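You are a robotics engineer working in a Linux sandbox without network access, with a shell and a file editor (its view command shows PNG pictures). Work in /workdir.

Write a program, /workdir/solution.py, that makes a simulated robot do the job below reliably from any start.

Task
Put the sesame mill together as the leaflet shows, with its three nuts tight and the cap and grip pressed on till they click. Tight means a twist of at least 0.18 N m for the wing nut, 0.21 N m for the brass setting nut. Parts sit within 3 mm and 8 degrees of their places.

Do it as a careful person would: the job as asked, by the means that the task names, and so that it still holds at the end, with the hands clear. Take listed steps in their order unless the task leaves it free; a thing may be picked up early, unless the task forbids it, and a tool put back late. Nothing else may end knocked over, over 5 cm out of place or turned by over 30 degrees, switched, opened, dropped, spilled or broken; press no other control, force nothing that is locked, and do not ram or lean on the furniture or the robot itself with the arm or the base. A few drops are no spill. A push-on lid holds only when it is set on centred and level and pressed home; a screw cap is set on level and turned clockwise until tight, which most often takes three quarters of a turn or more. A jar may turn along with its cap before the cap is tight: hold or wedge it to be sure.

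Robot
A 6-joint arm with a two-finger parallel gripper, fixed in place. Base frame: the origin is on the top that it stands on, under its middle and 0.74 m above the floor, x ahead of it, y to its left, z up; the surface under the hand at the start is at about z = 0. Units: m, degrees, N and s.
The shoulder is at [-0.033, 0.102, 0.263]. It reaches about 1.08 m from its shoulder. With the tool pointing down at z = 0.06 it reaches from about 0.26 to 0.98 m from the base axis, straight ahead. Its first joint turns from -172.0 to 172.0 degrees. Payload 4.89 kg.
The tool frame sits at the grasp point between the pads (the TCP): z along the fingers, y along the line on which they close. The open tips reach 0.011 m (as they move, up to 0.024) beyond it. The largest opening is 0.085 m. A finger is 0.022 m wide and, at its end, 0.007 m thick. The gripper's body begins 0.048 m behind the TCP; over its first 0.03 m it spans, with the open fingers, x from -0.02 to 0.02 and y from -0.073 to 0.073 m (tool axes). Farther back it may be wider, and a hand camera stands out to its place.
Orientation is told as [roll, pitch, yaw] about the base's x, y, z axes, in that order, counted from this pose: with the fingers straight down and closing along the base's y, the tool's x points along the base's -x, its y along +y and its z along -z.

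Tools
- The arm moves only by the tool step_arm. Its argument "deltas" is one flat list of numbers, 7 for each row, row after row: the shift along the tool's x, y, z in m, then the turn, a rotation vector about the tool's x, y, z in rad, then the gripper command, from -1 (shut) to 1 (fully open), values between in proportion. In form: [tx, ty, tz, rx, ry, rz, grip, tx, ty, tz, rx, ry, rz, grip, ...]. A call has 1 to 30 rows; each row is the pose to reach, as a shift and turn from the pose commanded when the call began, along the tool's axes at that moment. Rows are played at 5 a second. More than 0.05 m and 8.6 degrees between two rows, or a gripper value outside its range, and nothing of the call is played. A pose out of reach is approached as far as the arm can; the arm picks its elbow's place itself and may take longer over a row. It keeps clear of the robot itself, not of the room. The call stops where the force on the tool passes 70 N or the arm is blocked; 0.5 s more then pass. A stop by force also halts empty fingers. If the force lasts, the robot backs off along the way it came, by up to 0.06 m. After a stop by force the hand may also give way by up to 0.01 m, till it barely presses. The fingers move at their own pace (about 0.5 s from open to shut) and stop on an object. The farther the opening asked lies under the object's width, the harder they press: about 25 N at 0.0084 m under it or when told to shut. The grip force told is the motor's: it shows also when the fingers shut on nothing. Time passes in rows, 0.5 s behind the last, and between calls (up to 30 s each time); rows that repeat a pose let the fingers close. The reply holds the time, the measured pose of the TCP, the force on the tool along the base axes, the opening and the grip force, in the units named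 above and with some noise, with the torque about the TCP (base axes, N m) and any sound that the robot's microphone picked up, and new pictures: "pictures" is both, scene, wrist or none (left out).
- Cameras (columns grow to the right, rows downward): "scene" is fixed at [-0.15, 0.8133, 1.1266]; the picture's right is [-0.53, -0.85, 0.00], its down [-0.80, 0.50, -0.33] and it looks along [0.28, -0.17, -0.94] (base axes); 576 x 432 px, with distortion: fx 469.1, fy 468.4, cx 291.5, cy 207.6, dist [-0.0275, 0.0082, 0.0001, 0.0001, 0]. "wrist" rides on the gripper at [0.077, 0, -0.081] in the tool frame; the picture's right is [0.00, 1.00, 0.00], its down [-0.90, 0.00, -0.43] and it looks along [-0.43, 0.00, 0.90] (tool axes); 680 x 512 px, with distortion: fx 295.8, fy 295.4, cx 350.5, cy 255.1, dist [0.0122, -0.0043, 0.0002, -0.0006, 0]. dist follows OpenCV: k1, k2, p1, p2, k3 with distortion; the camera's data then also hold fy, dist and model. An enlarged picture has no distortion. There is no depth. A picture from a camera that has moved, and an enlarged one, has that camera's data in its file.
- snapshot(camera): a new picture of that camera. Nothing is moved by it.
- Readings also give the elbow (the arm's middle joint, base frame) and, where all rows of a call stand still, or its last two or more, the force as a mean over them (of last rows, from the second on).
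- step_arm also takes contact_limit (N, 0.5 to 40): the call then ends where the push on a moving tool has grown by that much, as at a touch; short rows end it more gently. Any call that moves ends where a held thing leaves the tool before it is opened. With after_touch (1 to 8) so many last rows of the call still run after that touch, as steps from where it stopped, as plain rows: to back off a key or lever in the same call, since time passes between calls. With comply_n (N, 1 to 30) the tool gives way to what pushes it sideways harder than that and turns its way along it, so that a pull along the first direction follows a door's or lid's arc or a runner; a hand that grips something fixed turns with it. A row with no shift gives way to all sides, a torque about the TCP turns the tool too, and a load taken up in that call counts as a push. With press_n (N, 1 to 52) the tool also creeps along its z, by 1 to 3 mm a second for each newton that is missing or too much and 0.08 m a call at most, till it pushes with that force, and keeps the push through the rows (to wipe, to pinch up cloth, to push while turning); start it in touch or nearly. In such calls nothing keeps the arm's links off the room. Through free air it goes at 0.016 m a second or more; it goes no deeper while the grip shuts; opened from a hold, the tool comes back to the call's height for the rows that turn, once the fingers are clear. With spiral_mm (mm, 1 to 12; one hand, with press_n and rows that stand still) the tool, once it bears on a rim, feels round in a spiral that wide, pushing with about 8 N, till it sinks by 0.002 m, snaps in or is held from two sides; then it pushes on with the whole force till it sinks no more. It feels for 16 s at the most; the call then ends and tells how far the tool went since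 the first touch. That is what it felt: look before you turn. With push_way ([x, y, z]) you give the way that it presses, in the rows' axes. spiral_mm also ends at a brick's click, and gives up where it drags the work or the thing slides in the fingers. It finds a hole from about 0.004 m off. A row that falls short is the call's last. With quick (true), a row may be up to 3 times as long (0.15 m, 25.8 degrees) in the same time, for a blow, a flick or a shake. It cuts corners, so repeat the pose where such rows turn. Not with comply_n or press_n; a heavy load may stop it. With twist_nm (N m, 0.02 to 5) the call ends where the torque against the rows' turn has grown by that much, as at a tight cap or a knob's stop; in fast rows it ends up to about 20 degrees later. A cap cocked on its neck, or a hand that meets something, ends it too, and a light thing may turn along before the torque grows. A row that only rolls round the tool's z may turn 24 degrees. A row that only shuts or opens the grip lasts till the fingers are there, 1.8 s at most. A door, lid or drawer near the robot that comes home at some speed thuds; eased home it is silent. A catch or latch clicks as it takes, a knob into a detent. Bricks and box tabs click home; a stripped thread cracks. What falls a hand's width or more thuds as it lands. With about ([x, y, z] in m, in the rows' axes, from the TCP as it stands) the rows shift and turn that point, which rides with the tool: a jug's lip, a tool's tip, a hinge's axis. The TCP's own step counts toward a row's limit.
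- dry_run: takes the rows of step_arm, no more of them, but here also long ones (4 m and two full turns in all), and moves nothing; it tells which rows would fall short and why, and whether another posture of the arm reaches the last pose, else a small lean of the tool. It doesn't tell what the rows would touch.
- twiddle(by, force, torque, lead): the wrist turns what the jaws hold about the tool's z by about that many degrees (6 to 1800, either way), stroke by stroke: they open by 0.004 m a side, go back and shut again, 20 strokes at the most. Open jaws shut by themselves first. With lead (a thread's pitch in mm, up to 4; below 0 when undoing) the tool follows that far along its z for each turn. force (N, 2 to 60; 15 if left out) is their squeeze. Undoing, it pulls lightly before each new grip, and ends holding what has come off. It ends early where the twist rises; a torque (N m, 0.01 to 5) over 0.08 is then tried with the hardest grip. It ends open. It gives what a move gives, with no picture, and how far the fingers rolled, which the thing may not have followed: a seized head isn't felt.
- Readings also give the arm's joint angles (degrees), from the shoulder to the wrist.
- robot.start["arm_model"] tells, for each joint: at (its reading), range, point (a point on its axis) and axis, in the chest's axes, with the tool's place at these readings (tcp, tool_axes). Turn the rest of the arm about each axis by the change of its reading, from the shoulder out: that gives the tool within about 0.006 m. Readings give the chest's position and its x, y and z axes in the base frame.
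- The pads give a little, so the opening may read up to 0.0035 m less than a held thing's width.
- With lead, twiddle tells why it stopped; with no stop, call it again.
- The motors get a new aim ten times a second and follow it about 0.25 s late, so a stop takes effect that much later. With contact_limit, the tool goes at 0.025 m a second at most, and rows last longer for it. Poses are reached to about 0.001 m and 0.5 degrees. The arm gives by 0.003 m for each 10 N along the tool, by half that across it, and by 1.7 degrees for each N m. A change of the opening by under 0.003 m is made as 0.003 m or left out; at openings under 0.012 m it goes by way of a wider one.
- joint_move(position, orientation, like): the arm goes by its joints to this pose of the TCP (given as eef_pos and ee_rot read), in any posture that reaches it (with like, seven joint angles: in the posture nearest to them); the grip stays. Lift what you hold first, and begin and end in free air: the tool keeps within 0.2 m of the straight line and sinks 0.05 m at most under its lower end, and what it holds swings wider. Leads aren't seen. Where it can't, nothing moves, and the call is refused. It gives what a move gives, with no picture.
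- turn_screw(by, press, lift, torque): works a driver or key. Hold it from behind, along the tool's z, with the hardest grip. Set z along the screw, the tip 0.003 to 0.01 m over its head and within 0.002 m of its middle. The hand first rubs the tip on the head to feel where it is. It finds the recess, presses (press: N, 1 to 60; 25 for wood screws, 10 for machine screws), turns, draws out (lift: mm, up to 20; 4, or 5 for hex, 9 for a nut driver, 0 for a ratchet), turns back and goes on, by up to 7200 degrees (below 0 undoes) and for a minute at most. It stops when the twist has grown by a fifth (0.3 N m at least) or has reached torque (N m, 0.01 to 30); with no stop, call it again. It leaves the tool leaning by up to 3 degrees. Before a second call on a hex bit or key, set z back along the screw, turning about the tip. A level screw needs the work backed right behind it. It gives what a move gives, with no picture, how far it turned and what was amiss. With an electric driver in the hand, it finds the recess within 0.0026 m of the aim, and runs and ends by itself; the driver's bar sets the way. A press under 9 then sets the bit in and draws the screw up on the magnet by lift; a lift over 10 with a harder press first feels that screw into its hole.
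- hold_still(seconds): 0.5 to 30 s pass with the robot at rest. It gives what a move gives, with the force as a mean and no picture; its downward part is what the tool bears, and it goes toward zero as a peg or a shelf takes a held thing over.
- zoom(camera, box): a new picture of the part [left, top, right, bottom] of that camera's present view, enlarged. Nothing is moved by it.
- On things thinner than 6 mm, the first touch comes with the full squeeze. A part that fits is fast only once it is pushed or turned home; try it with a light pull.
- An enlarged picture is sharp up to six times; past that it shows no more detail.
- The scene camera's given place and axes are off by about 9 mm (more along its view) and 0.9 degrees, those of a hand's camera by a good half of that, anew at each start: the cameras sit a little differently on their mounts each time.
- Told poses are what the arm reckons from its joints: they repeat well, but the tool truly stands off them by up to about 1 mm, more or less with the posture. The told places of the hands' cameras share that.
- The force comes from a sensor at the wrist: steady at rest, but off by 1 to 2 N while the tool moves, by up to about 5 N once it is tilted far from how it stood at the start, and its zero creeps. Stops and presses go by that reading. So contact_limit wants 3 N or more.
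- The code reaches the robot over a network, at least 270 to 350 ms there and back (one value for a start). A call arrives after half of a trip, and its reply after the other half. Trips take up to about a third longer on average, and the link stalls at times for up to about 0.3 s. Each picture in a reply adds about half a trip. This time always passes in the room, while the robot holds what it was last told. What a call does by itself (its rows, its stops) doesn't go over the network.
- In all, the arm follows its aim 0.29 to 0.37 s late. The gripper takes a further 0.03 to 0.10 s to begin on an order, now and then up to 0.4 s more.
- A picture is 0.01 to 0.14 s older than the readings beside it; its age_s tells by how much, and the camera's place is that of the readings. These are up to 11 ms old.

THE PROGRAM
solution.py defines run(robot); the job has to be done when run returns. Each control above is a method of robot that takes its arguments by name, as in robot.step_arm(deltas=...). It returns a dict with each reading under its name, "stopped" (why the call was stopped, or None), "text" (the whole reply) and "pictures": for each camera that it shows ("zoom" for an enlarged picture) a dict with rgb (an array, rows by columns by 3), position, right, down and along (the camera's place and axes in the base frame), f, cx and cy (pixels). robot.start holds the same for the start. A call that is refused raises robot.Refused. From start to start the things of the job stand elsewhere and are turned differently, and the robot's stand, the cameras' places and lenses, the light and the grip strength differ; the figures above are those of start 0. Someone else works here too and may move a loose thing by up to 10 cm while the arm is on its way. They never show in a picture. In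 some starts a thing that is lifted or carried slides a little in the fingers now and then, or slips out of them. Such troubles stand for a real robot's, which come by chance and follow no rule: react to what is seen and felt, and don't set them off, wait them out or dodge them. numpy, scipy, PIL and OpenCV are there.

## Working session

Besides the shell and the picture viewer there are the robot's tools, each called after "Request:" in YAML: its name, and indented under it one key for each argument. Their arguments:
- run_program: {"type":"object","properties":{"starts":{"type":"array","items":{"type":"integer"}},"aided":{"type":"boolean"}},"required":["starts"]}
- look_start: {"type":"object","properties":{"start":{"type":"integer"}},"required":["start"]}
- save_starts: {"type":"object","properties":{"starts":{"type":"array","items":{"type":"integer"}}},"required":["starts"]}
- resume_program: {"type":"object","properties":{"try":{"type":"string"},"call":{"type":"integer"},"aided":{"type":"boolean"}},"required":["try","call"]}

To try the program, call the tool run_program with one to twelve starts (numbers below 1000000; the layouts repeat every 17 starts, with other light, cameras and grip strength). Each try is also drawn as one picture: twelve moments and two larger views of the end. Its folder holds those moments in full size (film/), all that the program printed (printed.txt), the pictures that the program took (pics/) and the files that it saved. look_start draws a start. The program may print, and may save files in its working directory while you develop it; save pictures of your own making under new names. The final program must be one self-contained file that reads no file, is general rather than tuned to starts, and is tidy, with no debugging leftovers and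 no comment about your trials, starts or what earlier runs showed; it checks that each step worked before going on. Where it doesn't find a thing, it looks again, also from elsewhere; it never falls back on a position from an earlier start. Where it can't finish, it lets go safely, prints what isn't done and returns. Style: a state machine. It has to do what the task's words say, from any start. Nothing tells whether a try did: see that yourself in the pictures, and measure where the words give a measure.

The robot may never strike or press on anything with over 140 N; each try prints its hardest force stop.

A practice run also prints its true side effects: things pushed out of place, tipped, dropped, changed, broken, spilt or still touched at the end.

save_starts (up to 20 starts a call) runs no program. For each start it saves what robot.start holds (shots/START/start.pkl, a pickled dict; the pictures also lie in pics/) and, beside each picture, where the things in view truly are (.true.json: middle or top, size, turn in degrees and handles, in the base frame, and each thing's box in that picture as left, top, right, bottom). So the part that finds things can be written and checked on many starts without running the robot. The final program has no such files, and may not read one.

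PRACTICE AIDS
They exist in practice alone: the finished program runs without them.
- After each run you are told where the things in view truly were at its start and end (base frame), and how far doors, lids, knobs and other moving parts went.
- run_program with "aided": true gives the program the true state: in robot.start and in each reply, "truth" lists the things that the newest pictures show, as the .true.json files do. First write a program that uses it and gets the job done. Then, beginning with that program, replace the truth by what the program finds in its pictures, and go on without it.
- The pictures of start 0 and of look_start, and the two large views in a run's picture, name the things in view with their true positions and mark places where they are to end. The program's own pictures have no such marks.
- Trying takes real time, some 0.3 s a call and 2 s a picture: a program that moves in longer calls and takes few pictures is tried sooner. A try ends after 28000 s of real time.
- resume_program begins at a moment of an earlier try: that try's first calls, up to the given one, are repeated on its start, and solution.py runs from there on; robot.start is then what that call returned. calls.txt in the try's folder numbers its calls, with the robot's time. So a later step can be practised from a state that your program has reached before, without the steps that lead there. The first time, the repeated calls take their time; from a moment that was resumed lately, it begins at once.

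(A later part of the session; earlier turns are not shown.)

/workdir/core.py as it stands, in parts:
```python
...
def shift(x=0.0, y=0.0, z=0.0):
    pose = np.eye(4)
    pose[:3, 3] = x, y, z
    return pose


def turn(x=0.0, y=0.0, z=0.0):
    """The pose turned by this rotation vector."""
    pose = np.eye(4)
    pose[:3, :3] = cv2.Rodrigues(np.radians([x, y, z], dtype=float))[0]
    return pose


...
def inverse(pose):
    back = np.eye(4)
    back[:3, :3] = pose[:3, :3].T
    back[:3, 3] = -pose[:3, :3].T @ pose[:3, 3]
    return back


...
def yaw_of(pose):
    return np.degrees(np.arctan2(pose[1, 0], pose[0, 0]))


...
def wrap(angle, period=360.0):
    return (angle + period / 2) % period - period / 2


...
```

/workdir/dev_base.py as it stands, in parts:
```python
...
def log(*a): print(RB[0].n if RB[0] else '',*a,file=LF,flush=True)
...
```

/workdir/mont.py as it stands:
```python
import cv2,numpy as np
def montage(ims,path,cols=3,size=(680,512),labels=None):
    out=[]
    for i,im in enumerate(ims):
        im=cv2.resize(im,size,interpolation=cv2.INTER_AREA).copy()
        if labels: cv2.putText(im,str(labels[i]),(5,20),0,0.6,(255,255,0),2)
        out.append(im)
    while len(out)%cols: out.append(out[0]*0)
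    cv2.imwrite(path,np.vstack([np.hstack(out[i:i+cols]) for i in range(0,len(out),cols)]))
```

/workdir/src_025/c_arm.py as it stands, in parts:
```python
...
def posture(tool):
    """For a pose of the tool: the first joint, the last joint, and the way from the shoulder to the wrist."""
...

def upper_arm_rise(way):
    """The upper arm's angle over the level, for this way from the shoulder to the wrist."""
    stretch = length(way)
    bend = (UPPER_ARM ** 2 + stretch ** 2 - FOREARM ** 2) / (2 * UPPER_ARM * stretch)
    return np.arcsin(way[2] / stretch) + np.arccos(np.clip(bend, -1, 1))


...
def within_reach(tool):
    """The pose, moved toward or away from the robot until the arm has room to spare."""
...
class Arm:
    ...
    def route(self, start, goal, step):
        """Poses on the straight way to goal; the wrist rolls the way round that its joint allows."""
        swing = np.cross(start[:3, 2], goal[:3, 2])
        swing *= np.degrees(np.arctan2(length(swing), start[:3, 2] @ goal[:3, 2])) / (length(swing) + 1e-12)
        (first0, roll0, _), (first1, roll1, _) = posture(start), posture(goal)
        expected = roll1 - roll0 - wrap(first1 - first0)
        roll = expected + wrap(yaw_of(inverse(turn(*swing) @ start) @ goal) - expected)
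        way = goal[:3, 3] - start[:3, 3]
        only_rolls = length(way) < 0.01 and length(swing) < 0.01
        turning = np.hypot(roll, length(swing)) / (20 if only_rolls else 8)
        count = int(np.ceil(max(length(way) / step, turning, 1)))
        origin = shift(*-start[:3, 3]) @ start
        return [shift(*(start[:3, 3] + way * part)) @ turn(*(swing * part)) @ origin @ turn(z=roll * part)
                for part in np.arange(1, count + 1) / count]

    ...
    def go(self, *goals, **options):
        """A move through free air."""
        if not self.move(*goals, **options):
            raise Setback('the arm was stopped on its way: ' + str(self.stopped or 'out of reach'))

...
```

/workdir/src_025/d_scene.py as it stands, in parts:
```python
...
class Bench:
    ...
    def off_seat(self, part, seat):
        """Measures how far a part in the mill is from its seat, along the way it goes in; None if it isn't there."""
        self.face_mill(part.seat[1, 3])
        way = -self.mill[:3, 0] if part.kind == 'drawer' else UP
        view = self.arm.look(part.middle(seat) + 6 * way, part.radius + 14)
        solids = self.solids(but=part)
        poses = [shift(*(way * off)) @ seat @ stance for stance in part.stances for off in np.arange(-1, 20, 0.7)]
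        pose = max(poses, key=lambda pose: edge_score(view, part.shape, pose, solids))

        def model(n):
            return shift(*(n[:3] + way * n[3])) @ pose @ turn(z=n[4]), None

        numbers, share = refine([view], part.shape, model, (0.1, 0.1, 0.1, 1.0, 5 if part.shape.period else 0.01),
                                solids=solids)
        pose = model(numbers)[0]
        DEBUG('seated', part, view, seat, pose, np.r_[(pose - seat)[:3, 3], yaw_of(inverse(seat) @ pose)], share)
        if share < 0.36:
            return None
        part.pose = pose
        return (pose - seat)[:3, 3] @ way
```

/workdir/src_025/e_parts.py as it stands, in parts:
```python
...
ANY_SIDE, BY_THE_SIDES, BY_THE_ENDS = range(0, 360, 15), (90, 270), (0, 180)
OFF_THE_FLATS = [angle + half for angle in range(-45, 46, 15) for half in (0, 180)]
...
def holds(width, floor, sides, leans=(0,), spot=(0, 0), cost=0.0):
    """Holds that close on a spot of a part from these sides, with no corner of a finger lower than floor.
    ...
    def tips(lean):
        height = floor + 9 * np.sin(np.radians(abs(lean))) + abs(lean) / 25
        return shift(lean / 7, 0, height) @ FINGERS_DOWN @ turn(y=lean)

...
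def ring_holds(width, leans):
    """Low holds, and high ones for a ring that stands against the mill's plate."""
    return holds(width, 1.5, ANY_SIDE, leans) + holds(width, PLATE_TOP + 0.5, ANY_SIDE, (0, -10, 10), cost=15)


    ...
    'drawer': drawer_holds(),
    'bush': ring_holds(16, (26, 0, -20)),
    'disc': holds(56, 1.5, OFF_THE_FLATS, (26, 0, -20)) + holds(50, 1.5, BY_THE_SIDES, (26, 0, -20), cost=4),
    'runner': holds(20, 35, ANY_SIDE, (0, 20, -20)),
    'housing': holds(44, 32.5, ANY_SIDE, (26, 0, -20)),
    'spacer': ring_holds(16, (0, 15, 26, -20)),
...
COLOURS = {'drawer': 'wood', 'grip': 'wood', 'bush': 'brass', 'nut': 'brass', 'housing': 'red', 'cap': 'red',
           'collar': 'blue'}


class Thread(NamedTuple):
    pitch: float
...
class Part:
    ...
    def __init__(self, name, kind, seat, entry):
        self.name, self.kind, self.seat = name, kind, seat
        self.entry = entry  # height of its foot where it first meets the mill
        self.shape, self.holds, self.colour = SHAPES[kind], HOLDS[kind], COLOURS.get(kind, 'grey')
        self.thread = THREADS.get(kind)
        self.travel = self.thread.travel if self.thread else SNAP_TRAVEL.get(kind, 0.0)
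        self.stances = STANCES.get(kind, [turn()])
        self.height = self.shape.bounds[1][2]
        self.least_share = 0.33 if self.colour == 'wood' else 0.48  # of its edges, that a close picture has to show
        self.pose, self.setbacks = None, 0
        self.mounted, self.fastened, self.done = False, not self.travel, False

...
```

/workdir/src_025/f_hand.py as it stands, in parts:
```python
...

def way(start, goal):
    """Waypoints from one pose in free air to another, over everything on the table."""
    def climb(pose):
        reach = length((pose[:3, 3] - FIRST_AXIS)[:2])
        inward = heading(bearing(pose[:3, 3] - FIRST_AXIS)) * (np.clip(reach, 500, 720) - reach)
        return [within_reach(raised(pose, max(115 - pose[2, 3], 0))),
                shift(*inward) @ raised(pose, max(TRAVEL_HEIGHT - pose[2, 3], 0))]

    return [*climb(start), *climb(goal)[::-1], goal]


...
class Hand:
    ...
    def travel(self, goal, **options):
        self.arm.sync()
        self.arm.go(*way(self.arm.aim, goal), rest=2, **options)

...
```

```bash
cd /workdir && show(){ awk -v a=$2 -v b=$3 '/^[0-9]+ /{n=$1} n>=a&&n<=b' runs/$1/replies.txt | sed -e 's/| joint angles.*chest axes[^|]*//' -e 's/| joints allow[^|]*//' | cut -c1-330; }; show 025_start0 114 123; echo; sed -n '/^11[0-9] /,/^150 /p' runs/025_start0/log.txt | cut -c1-200 | head -30; echo; show 025_start5 158 165
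```

```text
114 step_arm {'deltas': 17}
   time: 260.5 | eef_pos: [0.0921, 0.8945, 0.0792] | ee_rot: [0.0, 26.0, -19.9] | contact_force: [1.1, -0.3, 0.1] | mean force: [1.05, 0.09, -0.35] | torque: [0.06, 0.12, 0.02] | finger_gap: 0.0672 | gripper_force: 0.0 
115 zoom {'camera': 'wrist', 'box': [253, 208, 451, 357]}
   3.44 times; it has an f, cx and cy of its own
116 step_arm {'deltas': 10, 'contact_limit': 7}
   time: 264.9 | eef_pos: [0.0934, 0.8947, 0.0247] | ee_rot: [0.0, 26.0, -20.4] | contact_force: [1.4, 0.5, -0.2] | mean force: [1.24, 0.27, -0.11] | torque: [-0.03, 0.17, 0.08] | finger_gap: 0.0672 | gripper_force: 0.0 
117 step_arm {'deltas': 2}
   time: 266.4 | eef_pos: [0.0932, 0.8951, 0.0249] | ee_rot: [0.0, 26.1, -20.4] | contact_force: [2.5, -1.2, 4.1] | mean force: [1.95, -0.5, 1.86] | torque: [-0.15, 0.2, 0.1] | finger_gap: 0.056 | gripper_force: 24.4 
118 step_arm {'deltas': 4}
   time: 268.1 | eef_pos: [0.093, 0.8957, 0.0409] | ee_rot: [0.0, 26.0, -20.4] | contact_force: [0.7, -0.3, -1.7] | torque: [0.08, 0.05, 0.0] | finger_gap: 0.056 | gripper_force: 24.8 
119 step_arm {'deltas': 17}
   time: 272.5 | eef_pos: [0.1592, 0.6676, 0.2502] | ee_rot: [1.0, 5.9, 53.7] | contact_force: [0.0, 0.0, -1.6] | torque: [0.03, 0.01, 0.01] | finger_gap: 0.056 | gripper_force: 25.4 
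120 step_arm {'deltas': 16}
   time: 276.6 | eef_pos: [0.2388, 0.6095, 0.1983] | ee_rot: [-0.2, 26.0, 135.4] | contact_force: [0.0, -1.1, -0.8] | mean force: [-0.05, -0.72, -1.27] | torque: [0.18, 0.11, 0.05] | finger_gap: 0.056 | gripper_force: 24.6 
121 zoom {'camera': 'wrist', 'box': [227, 198, 480, 388]}
   2.69 times; it has an f, cx and cy of its own
122 step_arm {'deltas': 3}
   time: 278.9 | eef_pos: [0.239, 0.6097, 0.1992] | ee_rot: [-0.2, 26.0, 135.4] | contact_force: [-0.6, -0.7, 0.3] | mean force: [-0.26, -0.89, -0.33] | torque: [0.1, -0.01, 0.08] | finger_gap: 0.0048 | gripper_force: 3.9 | heard: thud | stopped in row 3: the held thing left the tool; the commanded pose is now the measured one
123 hold_still {'seconds': 0.5}
   time: 280.2 | eef_pos: [0.239, 0.6097, 0.199] | ee_rot: [-0.2, 26.0, 135.4] | contact_force: [-0.7, -0.4, 0.2] | mean force: [-0.58, -0.31, 0.23] | torque: [0.04, -0.04, 0.06] | finger_gap: 0.0 | gripper_force: 20.6 

111   seated brass bush [ 0.01  0.03  0.12 -0.  ] 0.81 | est [248.  600.6  60.6] true [250 600  61] t0 y50.0 z[0.054, 0.067]
111 STATE choose brass bush t=253
111 STATE take lower disc t=253
115   confirm lower disc [1.13 0.83 0.  ] 0.88 | est [ 81.5 899.5   5.9] true [ 83 899   6] t0 y-66.0 z[0.0, 0.012]
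118 STATE put lower disc t=268
121   inspect lower disc [-0.27  0.37 -0.3   0.16 -0.07] 0.91 | est [247.9 600.1 179.2] true [249 600 179] t0 y90.0 z[0.173, 0.185]
122     > step_arm heard: thud
122     > step_arm stopped in row 3: the held thing left the tool; the commanded pose is now the measured one
122 STATE recover lower disc t=279
126 STATE find lower disc t=284
130   found lower disc 0.08/0.43[251. 774.] 0.05/0.36[260. 768.]
132   seated lower disc [-0.15 -0.   -0.87 -0.74] 0.81 | est [247.9 600.5  59. ] true [250 600  60] t0 y89.0 z[0.054, 0.066]
132 STATE check lower disc t=299
133   seated lower disc [-0.14 -0.   -0.83 -0.72] 0.8 | est [247.9 600.5  59. ] true [250 600  60] t0 y89.0 z[0.054, 0.066]
133 STATE choose lower disc t=299
133 STATE take runner t=299
137   confirm runner [-0.22 -0.74 -0.  ] 0.7 | est [ 82.7 806.9  33.5] true [ 85 807  33] t0 y-94.0 z[0.0, 0.067]
140 STATE put runner t=318
142   inspect runner [-0.47  0.31 -0.12  0.18 -0.3 ] 0.7 | est [247.1 600.2 206.7] true [249 600 206] t0 y-149.0 z[0.173, 0.24]
148 STATE check runner t=337
150   seated runner [-0.19  0.16 -0.39 -0.08] 0.65 | est [247.8 600.7 100.1] true [250 600 100] t0 y-149.0 z[0.067, 0.134]

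158 dry_run {'deltas': 7}
   every row is in reach
159 step_arm {'deltas': 23}
   time: 412.5 | eef_pos: [0.0981, 0.424, 0.0816] | ee_rot: [0.0, -0.1, 101.2] | contact_force: [-0.8, 0.3, 0.2] | mean force: [-0.23, 0.75, -0.23] | torque: [-0.06, -0.14, 0.02] | finger_gap: 0.0248 | gripper_force: 0.1 
160 zoom {'camera': 'wrist', 'box': [282, 201, 434, 316]}
   4.46 times; it has an f, cx and cy of its own
161 step_arm {'deltas': 10, 'contact_limit': 7}
   time: 416.9 | eef_pos: [0.098, 0.4239, 0.0265] | ee_rot: [0.0, -0.1, 99.3] | contact_force: [0.1, 0.1, -0.2] | mean force: [0.12, 0.38, -0.02] | torque: [-0.05, 0.01, 0.02] | finger_gap: 0.0248 | gripper_force: 0.1 
162 step_arm {'deltas': 2}
   time: 418.5 | eef_pos: [0.098, 0.4239, 0.0265] | ee_rot: [0.0, -0.1, 99.3] | contact_force: [0.2, 0.0, -0.1] | mean force: [0.09, 0.25, -0.07] | torque: [-0.05, 0.03, 0.02] | finger_gap: 0.014 | gripper_force: 23.8 
163 step_arm {'deltas': 4}
   time: 420.3 | eef_pos: [0.0978, 0.4237, 0.0425] | ee_rot: [0.1, -0.1, 99.3] | contact_force: [0.0, 1.0, -1.0] | torque: [-0.15, 0.0, 0.0] | finger_gap: 0.014 | gripper_force: 23.8 
164 step_arm {'deltas': 17}
   time: 423.9 | eef_pos: [0.2196, 0.5269, 0.2502] | ee_rot: [-0.1, 0.0, 68.5] | contact_force: [-0.9, 0.7, -1.0] | torque: [-0.13, -0.13, 0.01] | finger_gap: 0.0 | gripper_force: 19.1 | heard: thud | stopped in row 11: the held thing left the tool; the commanded pose is now the measured one
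165 hold_still {'seconds': 0.5}
   time: 425.2 | eef_pos: [0.2195, 0.5269, 0.2501] | ee_rot: [-0.2, -0.1, 68.6] | contact_force: [-1.1, 0.5, -1.0] | mean force: [-1.02, 0.48, -1.1] | torque: [-0.11, -0.15, 0.01] | finger_gap: 0.0 | gripper_force: 20.0 
```

```bash
cd /workdir && show(){ awk -v a=$2 -v b=$3 '/^[0-9]+ /{n=$1} n>=a&&n<=b' runs/$1/replies.txt | sed -e 's/| joint angles.*chest axes[^|]*//' -e 's/| joints allow[^|]*//' | cut -c1-300; }; show 025_start6 91 97; show 025_start6 106 110; show 025_start6 120 124; grep -n "disc" runs/025_start6/log.txt | grep -v STATE | cut -c1-200
```

```text
91 step_arm {'deltas': 17}
   time: 216.6 | eef_pos: [0.0949, 0.7192, 0.269] | ee_rot: [14.1, 7.9, 25.5] | contact_force: [0.5, -0.6, 0.4] | torque: [0.08, 0.05, -0.02] | finger_gap: 0.0671 | gripper_force: 0.1 
92 step_arm {'deltas': 17}
   time: 220.9 | eef_pos: [0.1021, 0.9575, 0.0787] | ee_rot: [0.0, 26.1, -36.1] | contact_force: [1.3, -0.5, 0.5] | mean force: [1.07, -0.2, 0.01] | torque: [0.05, 0.1, 0.01] | finger_gap: 0.0671 | gripper_force: 0.1 
93 zoom {'camera': 'wrist', 'box': [240, 206, 467, 376]}
   3.00 times; it has an f, cx and cy of its own
94 step_arm {'deltas': 10, 'contact_limit': 7}
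   time: 225.4 | eef_pos: [0.1046, 0.9592, 0.0241] | ee_rot: [0.0, 26.1, -36.1] | contact_force: [1.3, -0.7, 0.3] | mean force: [1.27, -0.68, 0.33] | torque: [0.08, 0.13, -0.02] | finger_gap: 0.0671 | gripper_force: 0.1 
95 step_arm {'deltas': 2}
   time: 227.5 | eef_pos: [0.1048, 0.9591, 0.0244] | ee_rot: [0.0, 26.1, -36.1] | contact_force: [1.6, -0.7, 0.7] | mean force: [1.3, -0.91, 0.67] | torque: [0.04, 0.18, 0.0] | finger_gap: 0.0559 | gripper_force: 33.3 
96 step_arm {'deltas': 4}
   time: 229.7 | eef_pos: [0.1049, 0.959, 0.0377] | ee_rot: [0.0, 26.1, -36.1] | contact_force: [1.4, -0.9, -0.3] | torque: [0.14, 0.18, -0.01] | finger_gap: 0.0 | gripper_force: 26.4 | stopped in row 4: the held thing left the tool; the commanded pose is now the measured one
97 hold_still {'seconds': 0.5}
   time: 231.1 | eef_pos: [0.1049, 0.9591, 0.0377] | ee_rot: [0.1, 26.1, -36.1] | contact_force: [1.5, -0.6, 0.0] | mean force: [1.44, -0.9, 0.07] | torque: [0.1, 0.17, 0.0] | finger_gap: 0.0 | gripper_force: 25.6 
106 joint_move {'position': [0.0999898318379325, 0.8542148711750791, 0.3], 'orientation': [0.0, 0.0, 124.31527859701103], 'like': [78.1, 56.4, 0.0, 27.1, 83.6, 89.6, -46.2]}
   time: 246.6 | eef_pos: [0.1, 0.8542, 0.2996] | ee_rot: [0.3, -0.3, 124.3] | contact_force: [0.6, -0.3, 0.1] | torque: [0.03, 0.13, 0.0] | finger_gap: 0.0848 | gripper_force: 0.1 
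107 step_arm {'deltas': 30}
   time: 253.8 | eef_pos: [0.0753, 0.9622, 0.0794] | ee_rot: [0.0, 26.2, -123.3] | contact_force: [0.8, 0.9, 1.2] | mean force: [0.76, 0.98, 0.72] | torque: [-0.19, 0.17, 0.01] | finger_gap: 0.0668 | gripper_force: 0.1 
108 zoom {'camera': 'wrist', 'box': [241, 206, 466, 376]}
   3.02 times; it has an f, cx and cy of its own
109 step_arm {'deltas': 10, 'contact_limit': 7}
   time: 258.3 | eef_pos: [0.0756, 0.963, 0.0243] | ee_rot: [0.0, 26.1, -123.3] | contact_force: [0.7, 0.7, 1.1] | mean force: [0.72, 0.88, 1.17] | torque: [-0.17, 0.15, 0.01] | finger_gap: 0.0668 | gripper_force: 0.1 
110 step_arm {'deltas': 2}
   time: 261.1 | eef_pos: [0.0749, 0.9635, 0.0335] | ee_rot: [-0.2, 26.5, -123.3] | contact_force: [0.2, 0.5, 1.0] | mean force: [-0.83, -1.9, 12.26] | torque: [-0.17, 0.08, -0.02] | finger_gap: 0.0 | gripper_force: 25.2 | stopped in row 2: the held thing left the tool; the commanded pose is now the
120 joint_move {'position': [0.0732878786607777, 0.8536133251683659, 0.3], 'orientation': [0.0, 0.0, 126.13359192154726], 'like': [80.1, 55.5, 0.0, 27.7, 83.6, 90.0, -45.9]}
   time: 281.3 | eef_pos: [0.0732, 0.8539, 0.2999] | ee_rot: [-0.2, -0.3, 125.9] | contact_force: [0.2, -0.5, 0.4] | torque: [0.07, 0.03, 0.01] | finger_gap: 0.0853 | gripper_force: 0.0 
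121 step_arm {'deltas': 29}
   time: 288.3 | eef_pos: [0.0855, 0.9818, 0.0789] | ee_rot: [-0.1, 25.9, -120.5] | contact_force: [0.7, 0.7, 1.2] | mean force: [0.57, 0.95, 0.76] | torque: [-0.18, 0.15, 0.01] | finger_gap: 0.0671 | gripper_force: 0.1 
122 zoom {'camera': 'wrist', 'box': [241, 206, 467, 376]}
   3.01 times; it has an f, cx and cy of its own
123 step_arm {'deltas': 10, 'contact_limit': 7}
   time: 292.7 | eef_pos: [0.086, 0.9824, 0.0241] | ee_rot: [-0.1, 25.9, -120.5] | contact_force: [0.9, 0.8, 1.3] | mean force: [0.79, 0.71, 1.29] | torque: [-0.2, 0.13, 0.02] | finger_gap: 0.0671 | gripper_force: 0.1 
124 step_arm {'deltas': 2}
   time: 294.9 | eef_pos: [0.0851, 0.9837, 0.0348] | ee_rot: [-0.3, 26.5, -120.5] | contact_force: [-1.2, -4.0, 15.5] | mean force: [-0.98, -1.55, 12.43] | torque: [-0.23, 0.12, -0.01] | finger_gap: 0.0 | gripper_force: 22.6 
8:36   found lower disc 0.63/0.90[109. 893.]
36:81   confirm lower disc [ 4.  -4.8  0. ] 0.0 | est [112.6 888.1   5.9] true [ 92 968   6] t0 y-81.0 z[0.0, 0.012]
39:89   found lower disc 0.44/0.68[ 92. 965.]
41:93   confirm lower disc [2.75 1.32 0.  ] 0.93 | est [ 94.5 966.3   5.9] true [ 92 968   6] t0 y-81.0 z[0.0, 0.012]
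45:104   found lower disc 0.45/0.70[ 82. 973.]
47:108   confirm lower disc [-0.01  0.57 -0.  ] 0.82 | est [ 82.3 973.5   5.9] true [ 82 975   6] t0 y-78.0 z[0.0, 0.012]
51:118   found lower disc 0.43/0.68[ 92. 993.]
53:122   confirm lower disc [0.61 0.71 0.  ] 0.9 | est [ 92.7 993.3   5.9] true [ 92 995   6] t0 y-76.0 z[0.0, 0.012]
56:132   found lower disc 0.40/0.63[  99. 1012.]
60:142   found lower disc 0.38/0.60[ 100. 1012.]
64:152   found lower disc 0.39/0.60[  99. 1012.]
68:162   found lower disc 0.43/0.67[ 100. 1012.]
72:172   found lower disc 0.45/0.69[  99. 1012.]
```

```bash
cd /workdir && show(){ awk -v a=$2 -v b=$3 '/^[0-9]+ /{n=$1} n>=a&&n<=b' runs/$1/replies.txt | sed -e 's/| joint angles.*chest axes[^|]*//' -e 's/| joints allow[^|]*//' -e 's/| mean force[^|]*//' | paste - - | sed -e 's/step_arm//' -e 's/contact_force/F/' -e 's/ee_rot//' -e 's/eef_pos//' -e 's/gripper_force/G/' -e 's/finger_gap/g/' | cut -c1-290; }; show 025_start9 272 290; echo; show 025_start9 331 357
```

```text
272  {'deltas': 2}	   time: 722.9 | : [0.2491, 0.6645, 0.1188] | : [0.2, -0.3, 59.5] | F: [-1.5, -0.4, 0.3] | torque: [0.04, -0.17, -0.02] | g: 0.0248 | G: 0.0 
273  {'deltas': 4}	   time: 724.6 | : [0.249, 0.6641, 0.2153] | : [0.2, -0.3, 59.5] | F: [-0.6, -0.5, 0.1] | torque: [0.08, -0.05, -0.01] | g: 0.0248 | G: 0.0 
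274  {'deltas': 13}	   time: 728.5 | : [0.1388, 0.6648, 0.2152] | : [0.0, -25.3, 0.2] | F: [-0.8, -0.1, -0.6] | torque: [-0.01, -0.09, 0.02] | g: 0.0853 | G: 0.1 
275 zoom {'camera': 'wrist', 'box': [296, 224, 410, 310]}	   5.96 times; it has an f, cx and cy of its own
276  {'deltas': 17}	   time: 746.4 | : [0.2491, 0.6675, 0.1315] | : [-3.6, 5.9, 58.0] | F: [-0.8, -0.9, 1.5] | torque: [0.14, -0.07, 0.03] | g: 0.0236 | G: 0.1 
277  {'deltas': 5, 'contact_limit': 8}	   time: 748.6 | : [0.2492, 0.6673, 0.1066] | : [-3.6, 5.9, 58.0] | F: [-0.6, -0.4, 1.5] | torque: [0.08, -0.06, 0.02] | g: 0.0236 | G: 0.1 
278  {'deltas': 2}	   time: 750.1 | : [0.2493, 0.6672, 0.1068] | : [-3.6, 5.9, 58.0] | F: [-0.4, -0.8, 2.1] | torque: [0.06, -0.14, 0.02] | g: 0.0139 | G: 38.9 
279  {'deltas': 15, 'twist_nm': 0.09}	   time: 751.5 | : [0.2494, 0.6672, 0.1069] | : [-4.4, 5.4, 48.6] | F: [-1.2, -1.0, 2.1] | torque: [0.16, -0.19, 0.0] | g: 0.0143 | G: 39.2 | stopped in row 3: the torque grew by the amount asked; the commanded pose is now the measured one
280  {'deltas': 2}	   time: 753.0 | : [0.2494, 0.6672, 0.1068] | : [-4.3, 5.4, 48.5] | F: [-0.8, -0.7, 1.8] | torque: [0.11, -0.09, 0.03] | g: 0.0239 | G: 0.1 
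281  {'deltas': 11}	   time: 756.2 | : [0.2494, 0.6672, 0.1268] | : [4.4, -5.5, -131.3] | F: [-1.3, 0.0, 1.0] | torque: [0.01, -0.14, 0.03] | g: 0.0239 | G: 0.0 
282 joint_move {'position': [0.2491905801295137, 0.6674127540086818, 0.12659869708536128], 'orientation': [4.652941941384675, -5.235498826388577, -131.61285001041972], 'like': [64.0, 40.8, 0.0, 81.1, 115.4, 92.8, -164.7]}	   time: 757.4 | : [0.2494, 0.6672, 0.1267] | : [4.4, -5.5, -131.4] 
283  {'deltas': 4, 'contact_limit': 8}	   time: 759.4 | : [0.2495, 0.6674, 0.1064] | : [4.4, -5.5, -131.4] | F: [-0.7, -1.1, 1.9] | torque: [0.18, -0.08, 0.02] | g: 0.0239 | G: 0.0 
284  {'deltas': 2}	   time: 760.9 | : [0.2495, 0.6675, 0.1066] | : [4.4, -5.5, -131.4] | F: [-1.3, -0.4, 2.2] | torque: [0.15, -0.13, 0.04] | g: 0.0143 | G: 38.7 
285  {'deltas': 2}	   time: 762.2 | : [0.2495, 0.6674, 0.1066] | : [4.6, -5.1, -134.7] | F: [-0.5, -0.8, 2.0] | torque: [0.16, 0.07, 0.02] | g: 0.0143 | G: 38.4 
286  {'deltas': 2}	   time: 763.5 | : [0.2495, 0.6674, 0.1066] | : [4.8, -4.8, -137.5] | F: [-0.6, -1.1, 1.3] | torque: [0.26, 0.02, 0.04] | g: 0.0143 | G: 39.0 
287  {'deltas': 2}	   time: 764.9 | : [0.2495, 0.6673, 0.1066] | : [5.0, -4.4, -140.6] | F: [-0.4, -1.0, 1.7] | torque: [0.23, 0.08, 0.06] | g: 0.0143 | G: 38.5 
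288  {'deltas': 2}	   time: 766.2 | : [0.2496, 0.6673, 0.1066] | : [5.2, -4.4, -143.6] | F: [-0.3, -0.9, 2.0] | torque: [0.23, 0.06, 0.07] | g: 0.0143 | G: 38.9 
289  {'deltas': 2}	   time: 767.5 | : [0.2496, 0.6673, 0.1066] | : [5.3, -3.9, -146.4] | F: [-0.4, -1.2, 1.6] | torque: [0.27, 0.06, 0.06] | g: 0.0143 | G: 39.4 
290  {'deltas': 2}	   time: 768.9 | : [0.2497, 0.6673, 0.1066] | : [5.5, -3.8, -149.5] | F: [-0.5, -1.6, 1.5] | torque: [0.31, 0.04, 0.07] | g: 0.0143 | G: 38.8 

331  {'deltas': 2}	   time: 845.6 | : [0.2493, 0.6669, 0.1068] | : [2.9, 6.2, 115.7] | F: [-0.3, 0.1, 2.4] | torque: [0.06, -0.06, 0.04] | g: 0.0139 | G: 39.3 
332  {'deltas': 16, 'twist_nm': 0.09}	   time: 851.4 | : [0.2491, 0.6674, 0.1064] | : [-2.9, -6.4, -64.4] | F: [-1.6, -0.4, 1.7] | torque: [0.07, -0.21, 0.09] | g: 0.0139 | G: 39.0 
333  {'deltas': 2}	   time: 852.7 | : [0.2491, 0.6674, 0.1064] | : [-2.9, -6.4, -64.4] | F: [-1.3, -0.3, 1.7] | torque: [0.07, -0.14, 0.04] | g: 0.0239 | G: 0.1 
334  {'deltas': 25}	   time: 858.6 | : [0.2492, 0.6674, 0.1264] | : [2.9, 6.3, 115.7] | F: [-1.2, -0.3, 1.3] | torque: [0.08, -0.13, 0.04] | g: 0.0239 | G: 0.0 
335  {'deltas': 4, 'contact_limit': 8}	   time: 860.8 | : [0.2491, 0.6673, 0.1062] | : [2.9, 6.3, 115.6] | F: [-1.3, 0.0, 2.2] | torque: [0.04, -0.17, 0.06] | g: 0.0239 | G: 0.0 
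336  {'deltas': 2}	   time: 862.3 | : [0.2489, 0.6673, 0.1064] | : [3.0, 6.3, 115.6] | F: [-2.2, -0.2, 2.3] | torque: [0.01, -0.15, 0.06] | g: 0.0139 | G: 38.5 
337  {'deltas': 16, 'twist_nm': 0.09}	   time: 867.6 | : [0.2491, 0.667, 0.1062] | : [-3.1, -6.2, -64.2] | F: [-1.3, -0.9, 1.7] | torque: [0.1, -0.11, 0.04] | g: 0.0139 | G: 38.6 
338  {'deltas': 2}	   time: 869.2 | : [0.2491, 0.667, 0.1062] | : [-3.1, -6.2, -64.2] | F: [-1.2, -0.7, 1.2] | torque: [0.1, -0.15, 0.05] | g: 0.0236 | G: 0.0 
339  {'deltas': 25}	   time: 875.1 | : [0.2495, 0.6673, 0.1259] | : [2.9, 6.3, 115.8] | F: [-1.3, -0.1, 1.3] | torque: [0.04, -0.14, 0.03] | g: 0.0236 | G: 0.1 
340  {'deltas': 4, 'contact_limit': 8}	   time: 877.1 | : [0.2492, 0.6671, 0.1055] | : [2.9, 6.3, 115.8] | F: [-1.2, 0.1, 1.4] | torque: [0.01, -0.12, 0.07] | g: 0.0236 | G: 0.1 
341  {'deltas': 2}	   time: 878.6 | : [0.2491, 0.6671, 0.1057] | : [2.9, 6.3, 115.8] | F: [-1.3, -0.6, 1.8] | torque: [0.08, -0.05, 0.04] | g: 0.0139 | G: 39.1 
342  {'deltas': 16, 'twist_nm': 0.09}	   time: 884.0 | : [0.2494, 0.6666, 0.1055] | : [-2.9, -6.0, -64.1] | F: [0.6, -3.2, 2.2] | torque: [0.12, -0.13, 0.06] | g: 0.0133 | G: 39.1 
343  {'deltas': 2}	   time: 885.5 | : [0.2492, 0.667, 0.1055] | : [-3.3, -6.3, -64.1] | F: [-0.7, -0.9, 1.4] | torque: [0.16, -0.07, 0.02] | g: 0.0245 | G: 0.0 
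344  {'deltas': 25}	   time: 891.4 | : [0.2495, 0.6676, 0.1252] | : [2.8, 6.5, 116.0] | F: [-0.7, 0.0, 0.9] | torque: [0.01, -0.05, 0.04] | g: 0.0245 | G: 0.0 
345  {'deltas': 4, 'contact_limit': 8}	   time: 893.4 | : [0.2492, 0.6672, 0.1057] | : [2.8, 6.4, 115.9] | F: [-0.6, 0.0, 2.0] | torque: [0.04, -0.06, 0.06] | g: 0.0245 | G: 0.1 
346  {'deltas': 2}	   time: 894.9 | : [0.2489, 0.6671, 0.1058] | : [2.7, 6.5, 115.9] | F: [-3.0, -1.0, 2.3] | torque: [0.04, -0.27, 0.06] | g: 0.0133 | G: 39.0 
347  {'deltas': 16, 'twist_nm': 0.09}	   time: 900.6 | : [0.2491, 0.6667, 0.1058] | : [-2.8, -6.1, -64.1] | F: [-1.4, -1.7, 5.0] | torque: [0.14, -0.1, 0.03] | g: 0.0133 | G: 38.9 
348  {'deltas': 2}	   time: 902.2 | : [0.2493, 0.6667, 0.1047] | : [-3.2, -6.3, -64.0] | F: [-0.8, -0.4, 1.8] | torque: [0.06, -0.09, 0.03] | g: 0.0245 | G: 0.1 
349  {'deltas': 25}	   time: 908.2 | : [0.2493, 0.6676, 0.1249] | : [3.0, 6.3, 116.1] | F: [-1.4, -0.4, 1.2] | torque: [0.07, -0.16, 0.04] | g: 0.0245 | G: 0.1 
350  {'deltas': 4, 'contact_limit': 8}	   time: 910.1 | : [0.2492, 0.6676, 0.1049] | : [3.0, 6.3, 116.0] | F: [-1.1, -0.4, 1.9] | torque: [0.09, -0.12, 0.04] | g: 0.0245 | G: 0.2 
351  {'deltas': 2}	   time: 911.7 | : [0.2489, 0.6675, 0.105] | : [2.8, 6.4, 116.0] | F: [-2.2, -0.6, 1.6] | torque: [0.08, -0.14, 0.04] | g: 0.0136 | G: 38.7 
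352  {'deltas': 16, 'twist_nm': 0.09}	   time: 915.9 | : [0.2495, 0.6672, 0.1051] | : [-5.5, 3.8, 31.2] | F: [-0.8, -0.9, 1.8] | torque: [0.25, -0.12, 0.02] | g: 0.0136 | G: 39.1 | stopped in row 8: the torque grew by the amount asked; the commanded pose is now the measured one
353  {'deltas': 2}	   time: 917.4 | : [0.2496, 0.6672, 0.1051] | : [-5.6, 4.3, 31.2] | F: [-1.1, -0.5, 1.8] | torque: [0.1, -0.14, 0.05] | g: 0.0245 | G: 0.0 
354  {'deltas': 25}	   time: 923.5 | : [0.2497, 0.6672, 0.1253] | : [5.7, -4.1, -149.0] | F: [-1.4, -0.3, 1.5] | torque: [0.07, -0.16, 0.04] | g: 0.0245 | G: 0.1 
355 joint_move {'position': [0.2491905801295137, 0.6674127540086818, 0.12419980052380672], 'orientation': [6.002940727193593, -3.6072651979466084, -148.98920391413873], 'like': [63.9, 40.9, 0.0, 81.1, 115.4, 92.6, -147.1]}	   time: 924.6 | : [0.2494, 0.6675, 0.1244] | : [6.0, -3.5, -149.1]
356  {'deltas': 4, 'contact_limit': 8}	   time: 926.6 | : [0.2494, 0.6672, 0.1038] | : [6.0, -3.5, -149.1] | F: [-1.1, 0.1, 2.1] | torque: [0.01, -0.11, 0.03] | g: 0.0245 | G: 0.1 
357  {'deltas': 2}	   time: 928.1 | : [0.2495, 0.667, 0.104] | : [5.8, -3.5, -149.1] | F: [-0.4, -0.9, 2.0] | torque: [0.18, -0.03, 0.04] | g: 0.0136 | G: 39.0 
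```

```bash
cd /workdir && cat sheet.py; python3 sheet.py 3 runs/025_start3/d390*.jpg runs/025_start0/d121*.jpg runs/025_start0/d132*.jpg runs/025_start6/d108*.jpg runs/025_start6/d045*.jpg runs/025_start5/d182*.jpg
```

```text
import sys,glob,cv2,os
from mont import montage
fs=[f for a in sys.argv[2:] for f in sorted(glob.glob(a))]
c=int(sys.argv[1]); w=min(680,2000//c)
montage([cv2.imread(f) for f in fs],'tmp/a.png',c,(w,w*512//680),[os.path.basename(f)[:-4] for f in fs])
```

View /workdir/tmp/a.png

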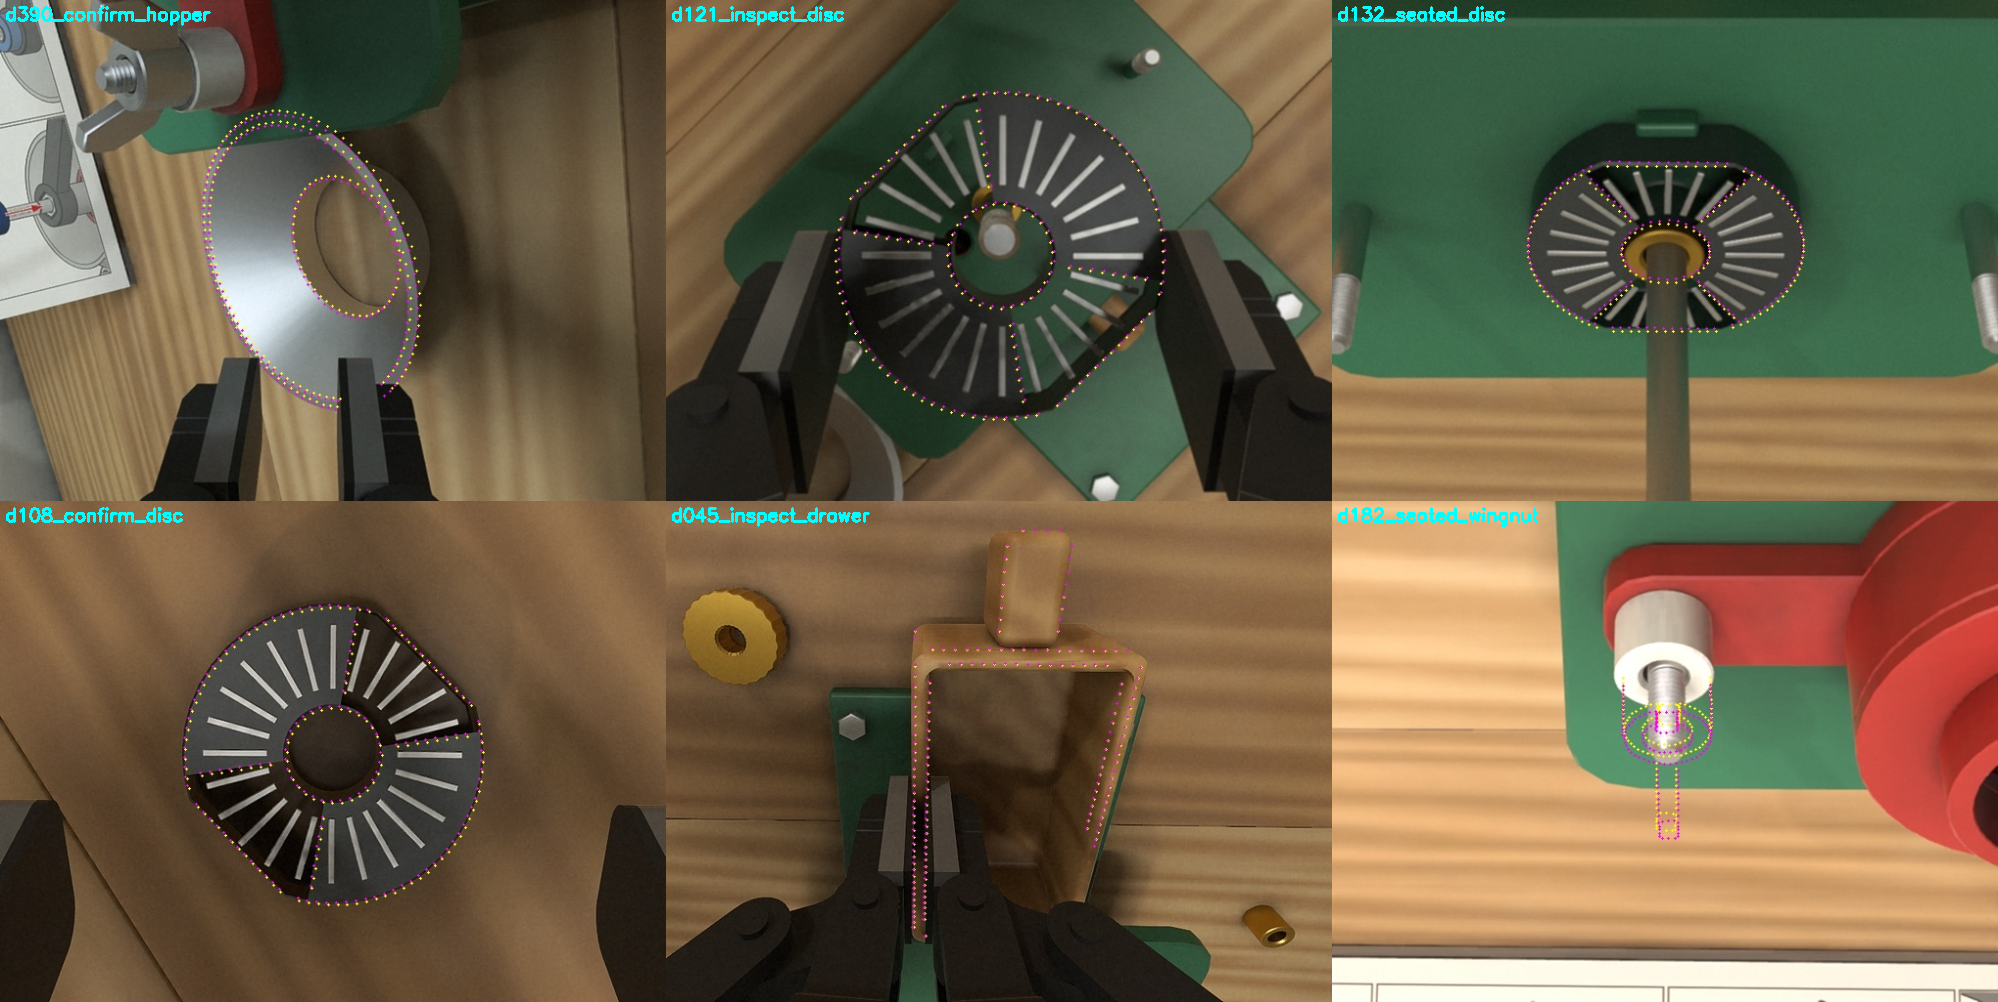

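```bash
cd /workdir && cat > stats.py <<'E'
import sys,re,glob,collections,numpy as np
S=collections.defaultdict(list)
for r in sys.argv[1:]:
    for l in open(r+'/log.txt'):
        m=re.match(r'(\d+)\s+(confirm|inspect|seated) (.*?) \[(.*?)\] ([\d.]+) \| est \[(.*?)\] true(.*)',l)
        if not m: continue
        e=np.array(m[6].split(),float); T=[np.array(x.split(),float) for x in re.findall(r'\[([-\d ]+)\] t',m[7])]
        d=min([np.linalg.norm(t-e) for t in T],default=-1)
        S[m[2],m[3].replace('first ','').replace('second ','')].append((float(m[5]),d))
for k in sorted(S):
    a=np.array(S[k]); ok=a[a[:,1]<6]; no=a[a[:,1]>=6]
    print('%-8s %-18s n=%3d'%(*k,len(ok)),'min',np.sort(ok[:,0])[:4],'med %.2f'%np.median(ok[:,0]),'| false',np.sort(no[:,0])[::-1][:4])
E
python3 stats.py runs/024_* runs/025_*; grep -h "tighten" runs/025_*/log.txt | grep -v STATE | grep -E "brass|wing" | cut -c1-190 | awk 'NR%3==0' | head -14
```

```text
confirm  axle cap           n= 13 min [0.89 0.9  0.9  0.9 ] med 0.95 | false []
confirm  blue collar        n= 14 min [0.72 0.72 0.75 0.77] med 0.84 | false []
confirm  brass bush         n= 19 min [0.56 0.56 0.59 0.67] med 0.79 | false []
confirm  brass setting nut  n= 13 min [0.66 0.66 0.68 0.71] med 0.74 | false []
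confirm  crank              n= 14 min [0.61 0.66 0.66 0.67] med 0.71 | false []
confirm  crank grip         n= 13 min [0.39 0.46 0.5  0.53] med 0.56 | false []
confirm  drawer             n= 16 min [0.53 0.53 0.53 0.54] med 0.59 | false [0.12]
confirm  hopper             n= 18 min [0.39 0.4  0.43 0.48] med 0.82 | false []
confirm  housing            n= 15 min [0.7  0.76 0.77 0.78] med 0.81 | false []
confirm  lower disc         n= 19 min [0.76 0.82 0.86 0.88] med 0.92 | false [0.]
confirm  runner             n= 15 min [0.7  0.7  0.7  0.71] med 0.73 | false []
confirm  spacer             n= 30 min [0.6  0.64 0.64 0.65] med 0.72 | false []
confirm  wing nut           n= 30 min [0.73 0.73 0.76 0.76] med 0.82 | false [0.26]
inspect  axle cap           n= 13 min [0.83 0.85 0.85 0.86] med 0.88 | false []
inspect  blue collar        n= 14 min [0.7 0.8 0.8 0.8] med 0.83 | false []
inspect  brass bush         n= 16 min [0.65 0.73 0.78 0.8 ] med 0.84 | false []
inspect  brass setting nut  n= 13 min [0.69 0.76 0.78 0.79] med 0.80 | false []
inspect  crank              n= 14 min [0.61 0.63 0.65 0.72] med 0.74 | false []
inspect  crank grip         n= 13 min [0.41 0.48 0.5  0.53] med 0.55 | false []
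inspect  drawer             n= 16 min [0.43 0.47 0.48 0.52] med 0.58 | false []
inspect  hopper             n= 15 min [0.57 0.62 0.69 0.7 ] med 0.84 | false []
inspect  housing            n= 15 min [0.59 0.61 0.64 0.66] med 0.72 | false []
inspect  lower disc         n= 15 min [0.76 0.76 0.86 0.87] med 0.88 | false []
inspect  runner             n= 15 min [0.68 0.7  0.71 0.72] med 0.73 | false []
inspect  spacer             n= 30 min [0.71 0.71 0.73 0.74] med 0.83 | false []
inspect  wing nut           n= 29 min [0.73 0.76 0.76 0.77] med 0.82 | false []
seated   axle cap           n= 26 min [0.93 0.93 0.93 0.94] med 0.95 | false []
seated   blue collar        n= 14 min [0.69 0.71 0.71 0.72] med 0.75 | false []
seated   brass bush         n= 16 min [0.78 0.8  0.8  0.81] med 0.85 | false [0.18]
seated   brass setting nut  n= 26 min [0.76 0.76 0.79 0.8 ] med 0.84 | false []
seated   crank              n= 14 min [0.47 0.51 0.51 0.51] med 0.55 | false []
seated   crank grip         n= 26 min [0.46 0.48 0.53 0.55] med 0.61 | false []
seated   drawer             n= 16 min [0.54 0.61 0.65 0.71] med 0.79 | false []
seated   hopper             n= 14 min [0.79 0.84 0.86 0.87] med 0.89 | false []
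seated   housing            n= 15 min [0.58 0.6  0.6  0.6 ] med 0.62 | false []
seated   lower disc         n= 16 min [0.72 0.72 0.74 0.77] med 0.82 | false []
seated   runner             n= 15 min [0.59 0.59 0.62 0.63] med 0.65 | false []
seated   spacer             n= 30 min [0.68 0.68 0.69 0.69] med 0.74 | false []
seated   wing nut           n= 61 min [0.65 0.69 0.69 0.7 ] med 0.76 | false [0.34 0.33 0.32 0.31]
528   tighten brass setting nut 7 142.0 [0.14 0.16 0.22 0.22 0.32 0.29 0.22 0.2  0.18 0.13 0.12 0.05 0.27 0.36] 31.2
495   tighten brass setting nut 7 142.2 [ 0.04  0.07  0.08  0.07  0.08  0.1   0.11  0.12  0.12  0.22  0.19  0.19  0.26  0.25  0.18  0.17  0.14  0.07 -0.02  0.18  0.25  0.32  0.37] 31.3
492   tighten brass setting nut 7 142.2 [0.05 0.07 0.07 0.08 0.1  0.1  0.12 0.15 0.15 0.2  0.24 0.23 0.33] 31.099999999999998
468   tighten brass setting nut 7 142.6 [0.48] 31.2
481   tighten brass setting nut 7 142.3 [0.1  0.15 0.21 0.25 0.3  0.38] 31.2
458   tighten brass setting nut 7 142.2 [0.39] 31.2
540   tighten brass setting nut 7 142.7 [ 0.18  0.22  0.22  0.16  0.11  0.06 -0.01  0.19  0.26  0.33] 31.3
493   tighten brass setting nut 7 142.3 [-0.01  0.15  0.17  0.2   0.27  0.31  0.35] 31.099999999999998
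356   tighten second wing nut 12 74.0 [0.07 0.1  0.13 0.15 0.18 0.21 0.23 0.23 0.28 0.34] 13.700000000000001
320   tighten second wing nut 0 79.5 [0.02 0.03 0.06 0.07 0.06 0.07 0.04 0.03 0.05 0.04 0.07 0.05 0.04 0.04 0.07 0.04 0.04 0.04 0.05 0.06 0.05 0.04 0.05 0.04 0.04 0.03 0.   0.04 0.01 0.04 0.
498   tighten second wing nut 4 74.0 [0.11 0.12 0.15 0.16 0.19 0.2  0.23 0.28 0.27 0.34] 13.6
```

```bash
cd /workdir && python3 - <<'E'
import re
def sub(f,a,b,n=1):
    s=open(f).read(); assert s.count(a)>=1,(f,a); open(f,'w').write(s.replace(a,b) if n==0 else s.replace(a,b,n))
# deeper holds
sub('src/e_parts.py',"return shift(lean / 7, 0, height) @","return shift(-lean / 12, 0, height) @")
sub('src/e_parts.py',"'bush': ring_holds(16, (26, 0, -20)),","'bush': ring_holds(16, (30, 0, -20)),")
sub('src/e_parts.py',"holds(56, 1.5, OFF_THE_FLATS, (26, 0, -20)) + holds(50, 1.5, BY_THE_SIDES, (26, 0, -20), cost=4)","holds(56, 1.3, OFF_THE_FLATS, (30, 0, -20)) + holds(50, 1.3, BY_THE_SIDES, (0, -20), cost=4)")
sub('src/e_parts.py',"holds(44, 32.5, ANY_SIDE, (26, 0, -20))","holds(44, 32.5, ANY_SIDE, (30, 0, -20))")
sub('src/e_parts.py',"        self.least_share = 0.33 if self.colour == 'wood' else 0.48  # of its edges, that a close picture has to show\n","        self.least_share = LEAST_SHARES.get(kind, 0.48)\n")
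sub('src/e_parts.py',"           'collar': 'blue'}\n","           'collar': 'blue'}\n# The share of its edges that a close picture of a part has to show; wood and bright metal have soft ones.\nLEAST_SHARES = {'drawer': 0.33, 'grip': 0.33, 'hopper': 0.33, 'crank': 0.38}\n")
sub('src/d_scene.py',"        if share < 0.36:","        if share < part.least_share:")
# level carrying
sub('src/f_hand.py','''def way(start, goal):
    """Waypoints from one pose in free air to another, over everything on the table."""
''','''def way(start, goal, level=False):
    """Waypoints from one pose in free air to another, over everything on the table; level keeps a held part so."""
''')
sub('src/f_hand.py',"    return [*climb(start), *climb(goal)[::-1], goal]\n",'''    up, down = climb(start), climb(goal)[::-1]
    swing = -wrist_roll(up[-1], down[0])
    swing += wrap(yaw_of(goal @ inverse(start)) - swing)
    parts = np.linspace(0, 1, int(abs(swing) / 23.5) + 2)[1:-1] if level else []
    across = [within_reach(shift(*((1 - part) * up[-1] + part * down[0])[:3, 3]) @ turn(z=swing * part)
                           @ shift(*-start[:3, 3]) @ start) for part in parts]
    return [*up, *across, *down, goal]
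''')
sub('src/f_hand.py',"self.arm.go(*way(self.arm.aim, goal), rest=2, **options)","self.arm.go(*way(self.arm.aim, goal, level=self.hold is not None), rest=2, **options)")
sub('src/c_arm.py','''        (first0, roll0, _), (first1, roll1, _) = posture(start), posture(goal)
        expected = roll1 - roll0 - wrap(first1 - first0)
''','''        expected = wrist_roll(start, goal)
''')
sub('src/c_arm.py','''def upper_arm_rise(way):''','''def wrist_roll(start, goal):
    """About how far the tool rolls between two poses, going the way round that the last joint allows."""
    (first0, roll0, _), (first1, roll1, _) = posture(start), posture(goal)
    return roll1 - roll0 - wrap(first1 - first0)


def upper_arm_rise(way):''')
sub('src/c_arm.py','"""Poses on the straight way to goal; the wrist rolls the way round that its joint allows."""','"""Poses on the straight way to goal."""')
E
./build.sh dev_base.py; cat t4.py | head -50
```

```text
from devlib import *
import time
allp=pickle.load(open('tmp/layouts.pkl','rb'))
class FA:
    aim=hand_at((250,400,300),0)
    def can_go(s,*a): return True
for s,(M,ps) in allp.items():
    j=Job.__new__(Job); parts=leaflet_order(); j.bench=b=Bench(FA(),parts); b.mill=M; b.leaflet=M@shift(110); h=Hand(b.arm,b)
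    for k,p in ps:
        if any(q.kind==k and q.pose is not None and apart(q.pose,p)<5 for q in parts): continue
        q=next((x for x in parts if x.kind==k and x.pose is None),None)
        if q is not None: q.pose=p
    out=[]; t=time.time()
    for part in parts:
        j.part=part
        if part.pose is None: out.append('?'); part.pose=j.seat(part); continue
        hold=h.plan_hold(part,j.drop_offs)
        if hold is None: out.append(part.kind.upper()+'!!')
        else:
            c=b.cloud(but=part); r=room(part.pose@hold.tool,hold.opening,c); r2=best_seat(j.drop_offs(hold),inverse(hold.tool),hold.opening,c)[1]
            if hold.cost>0 or min(r,r2)<4: out.append('%s c%.0f w%d %d°/%.0f/%.0f,'%(part.kind[:3],hold.cost,hold.width,round(180-tilt_of(hold.tool)),min(r,99),r2))
        part.pose=j.seat(part)
    print(s,' '.join(out),round(time.time()-t))
```

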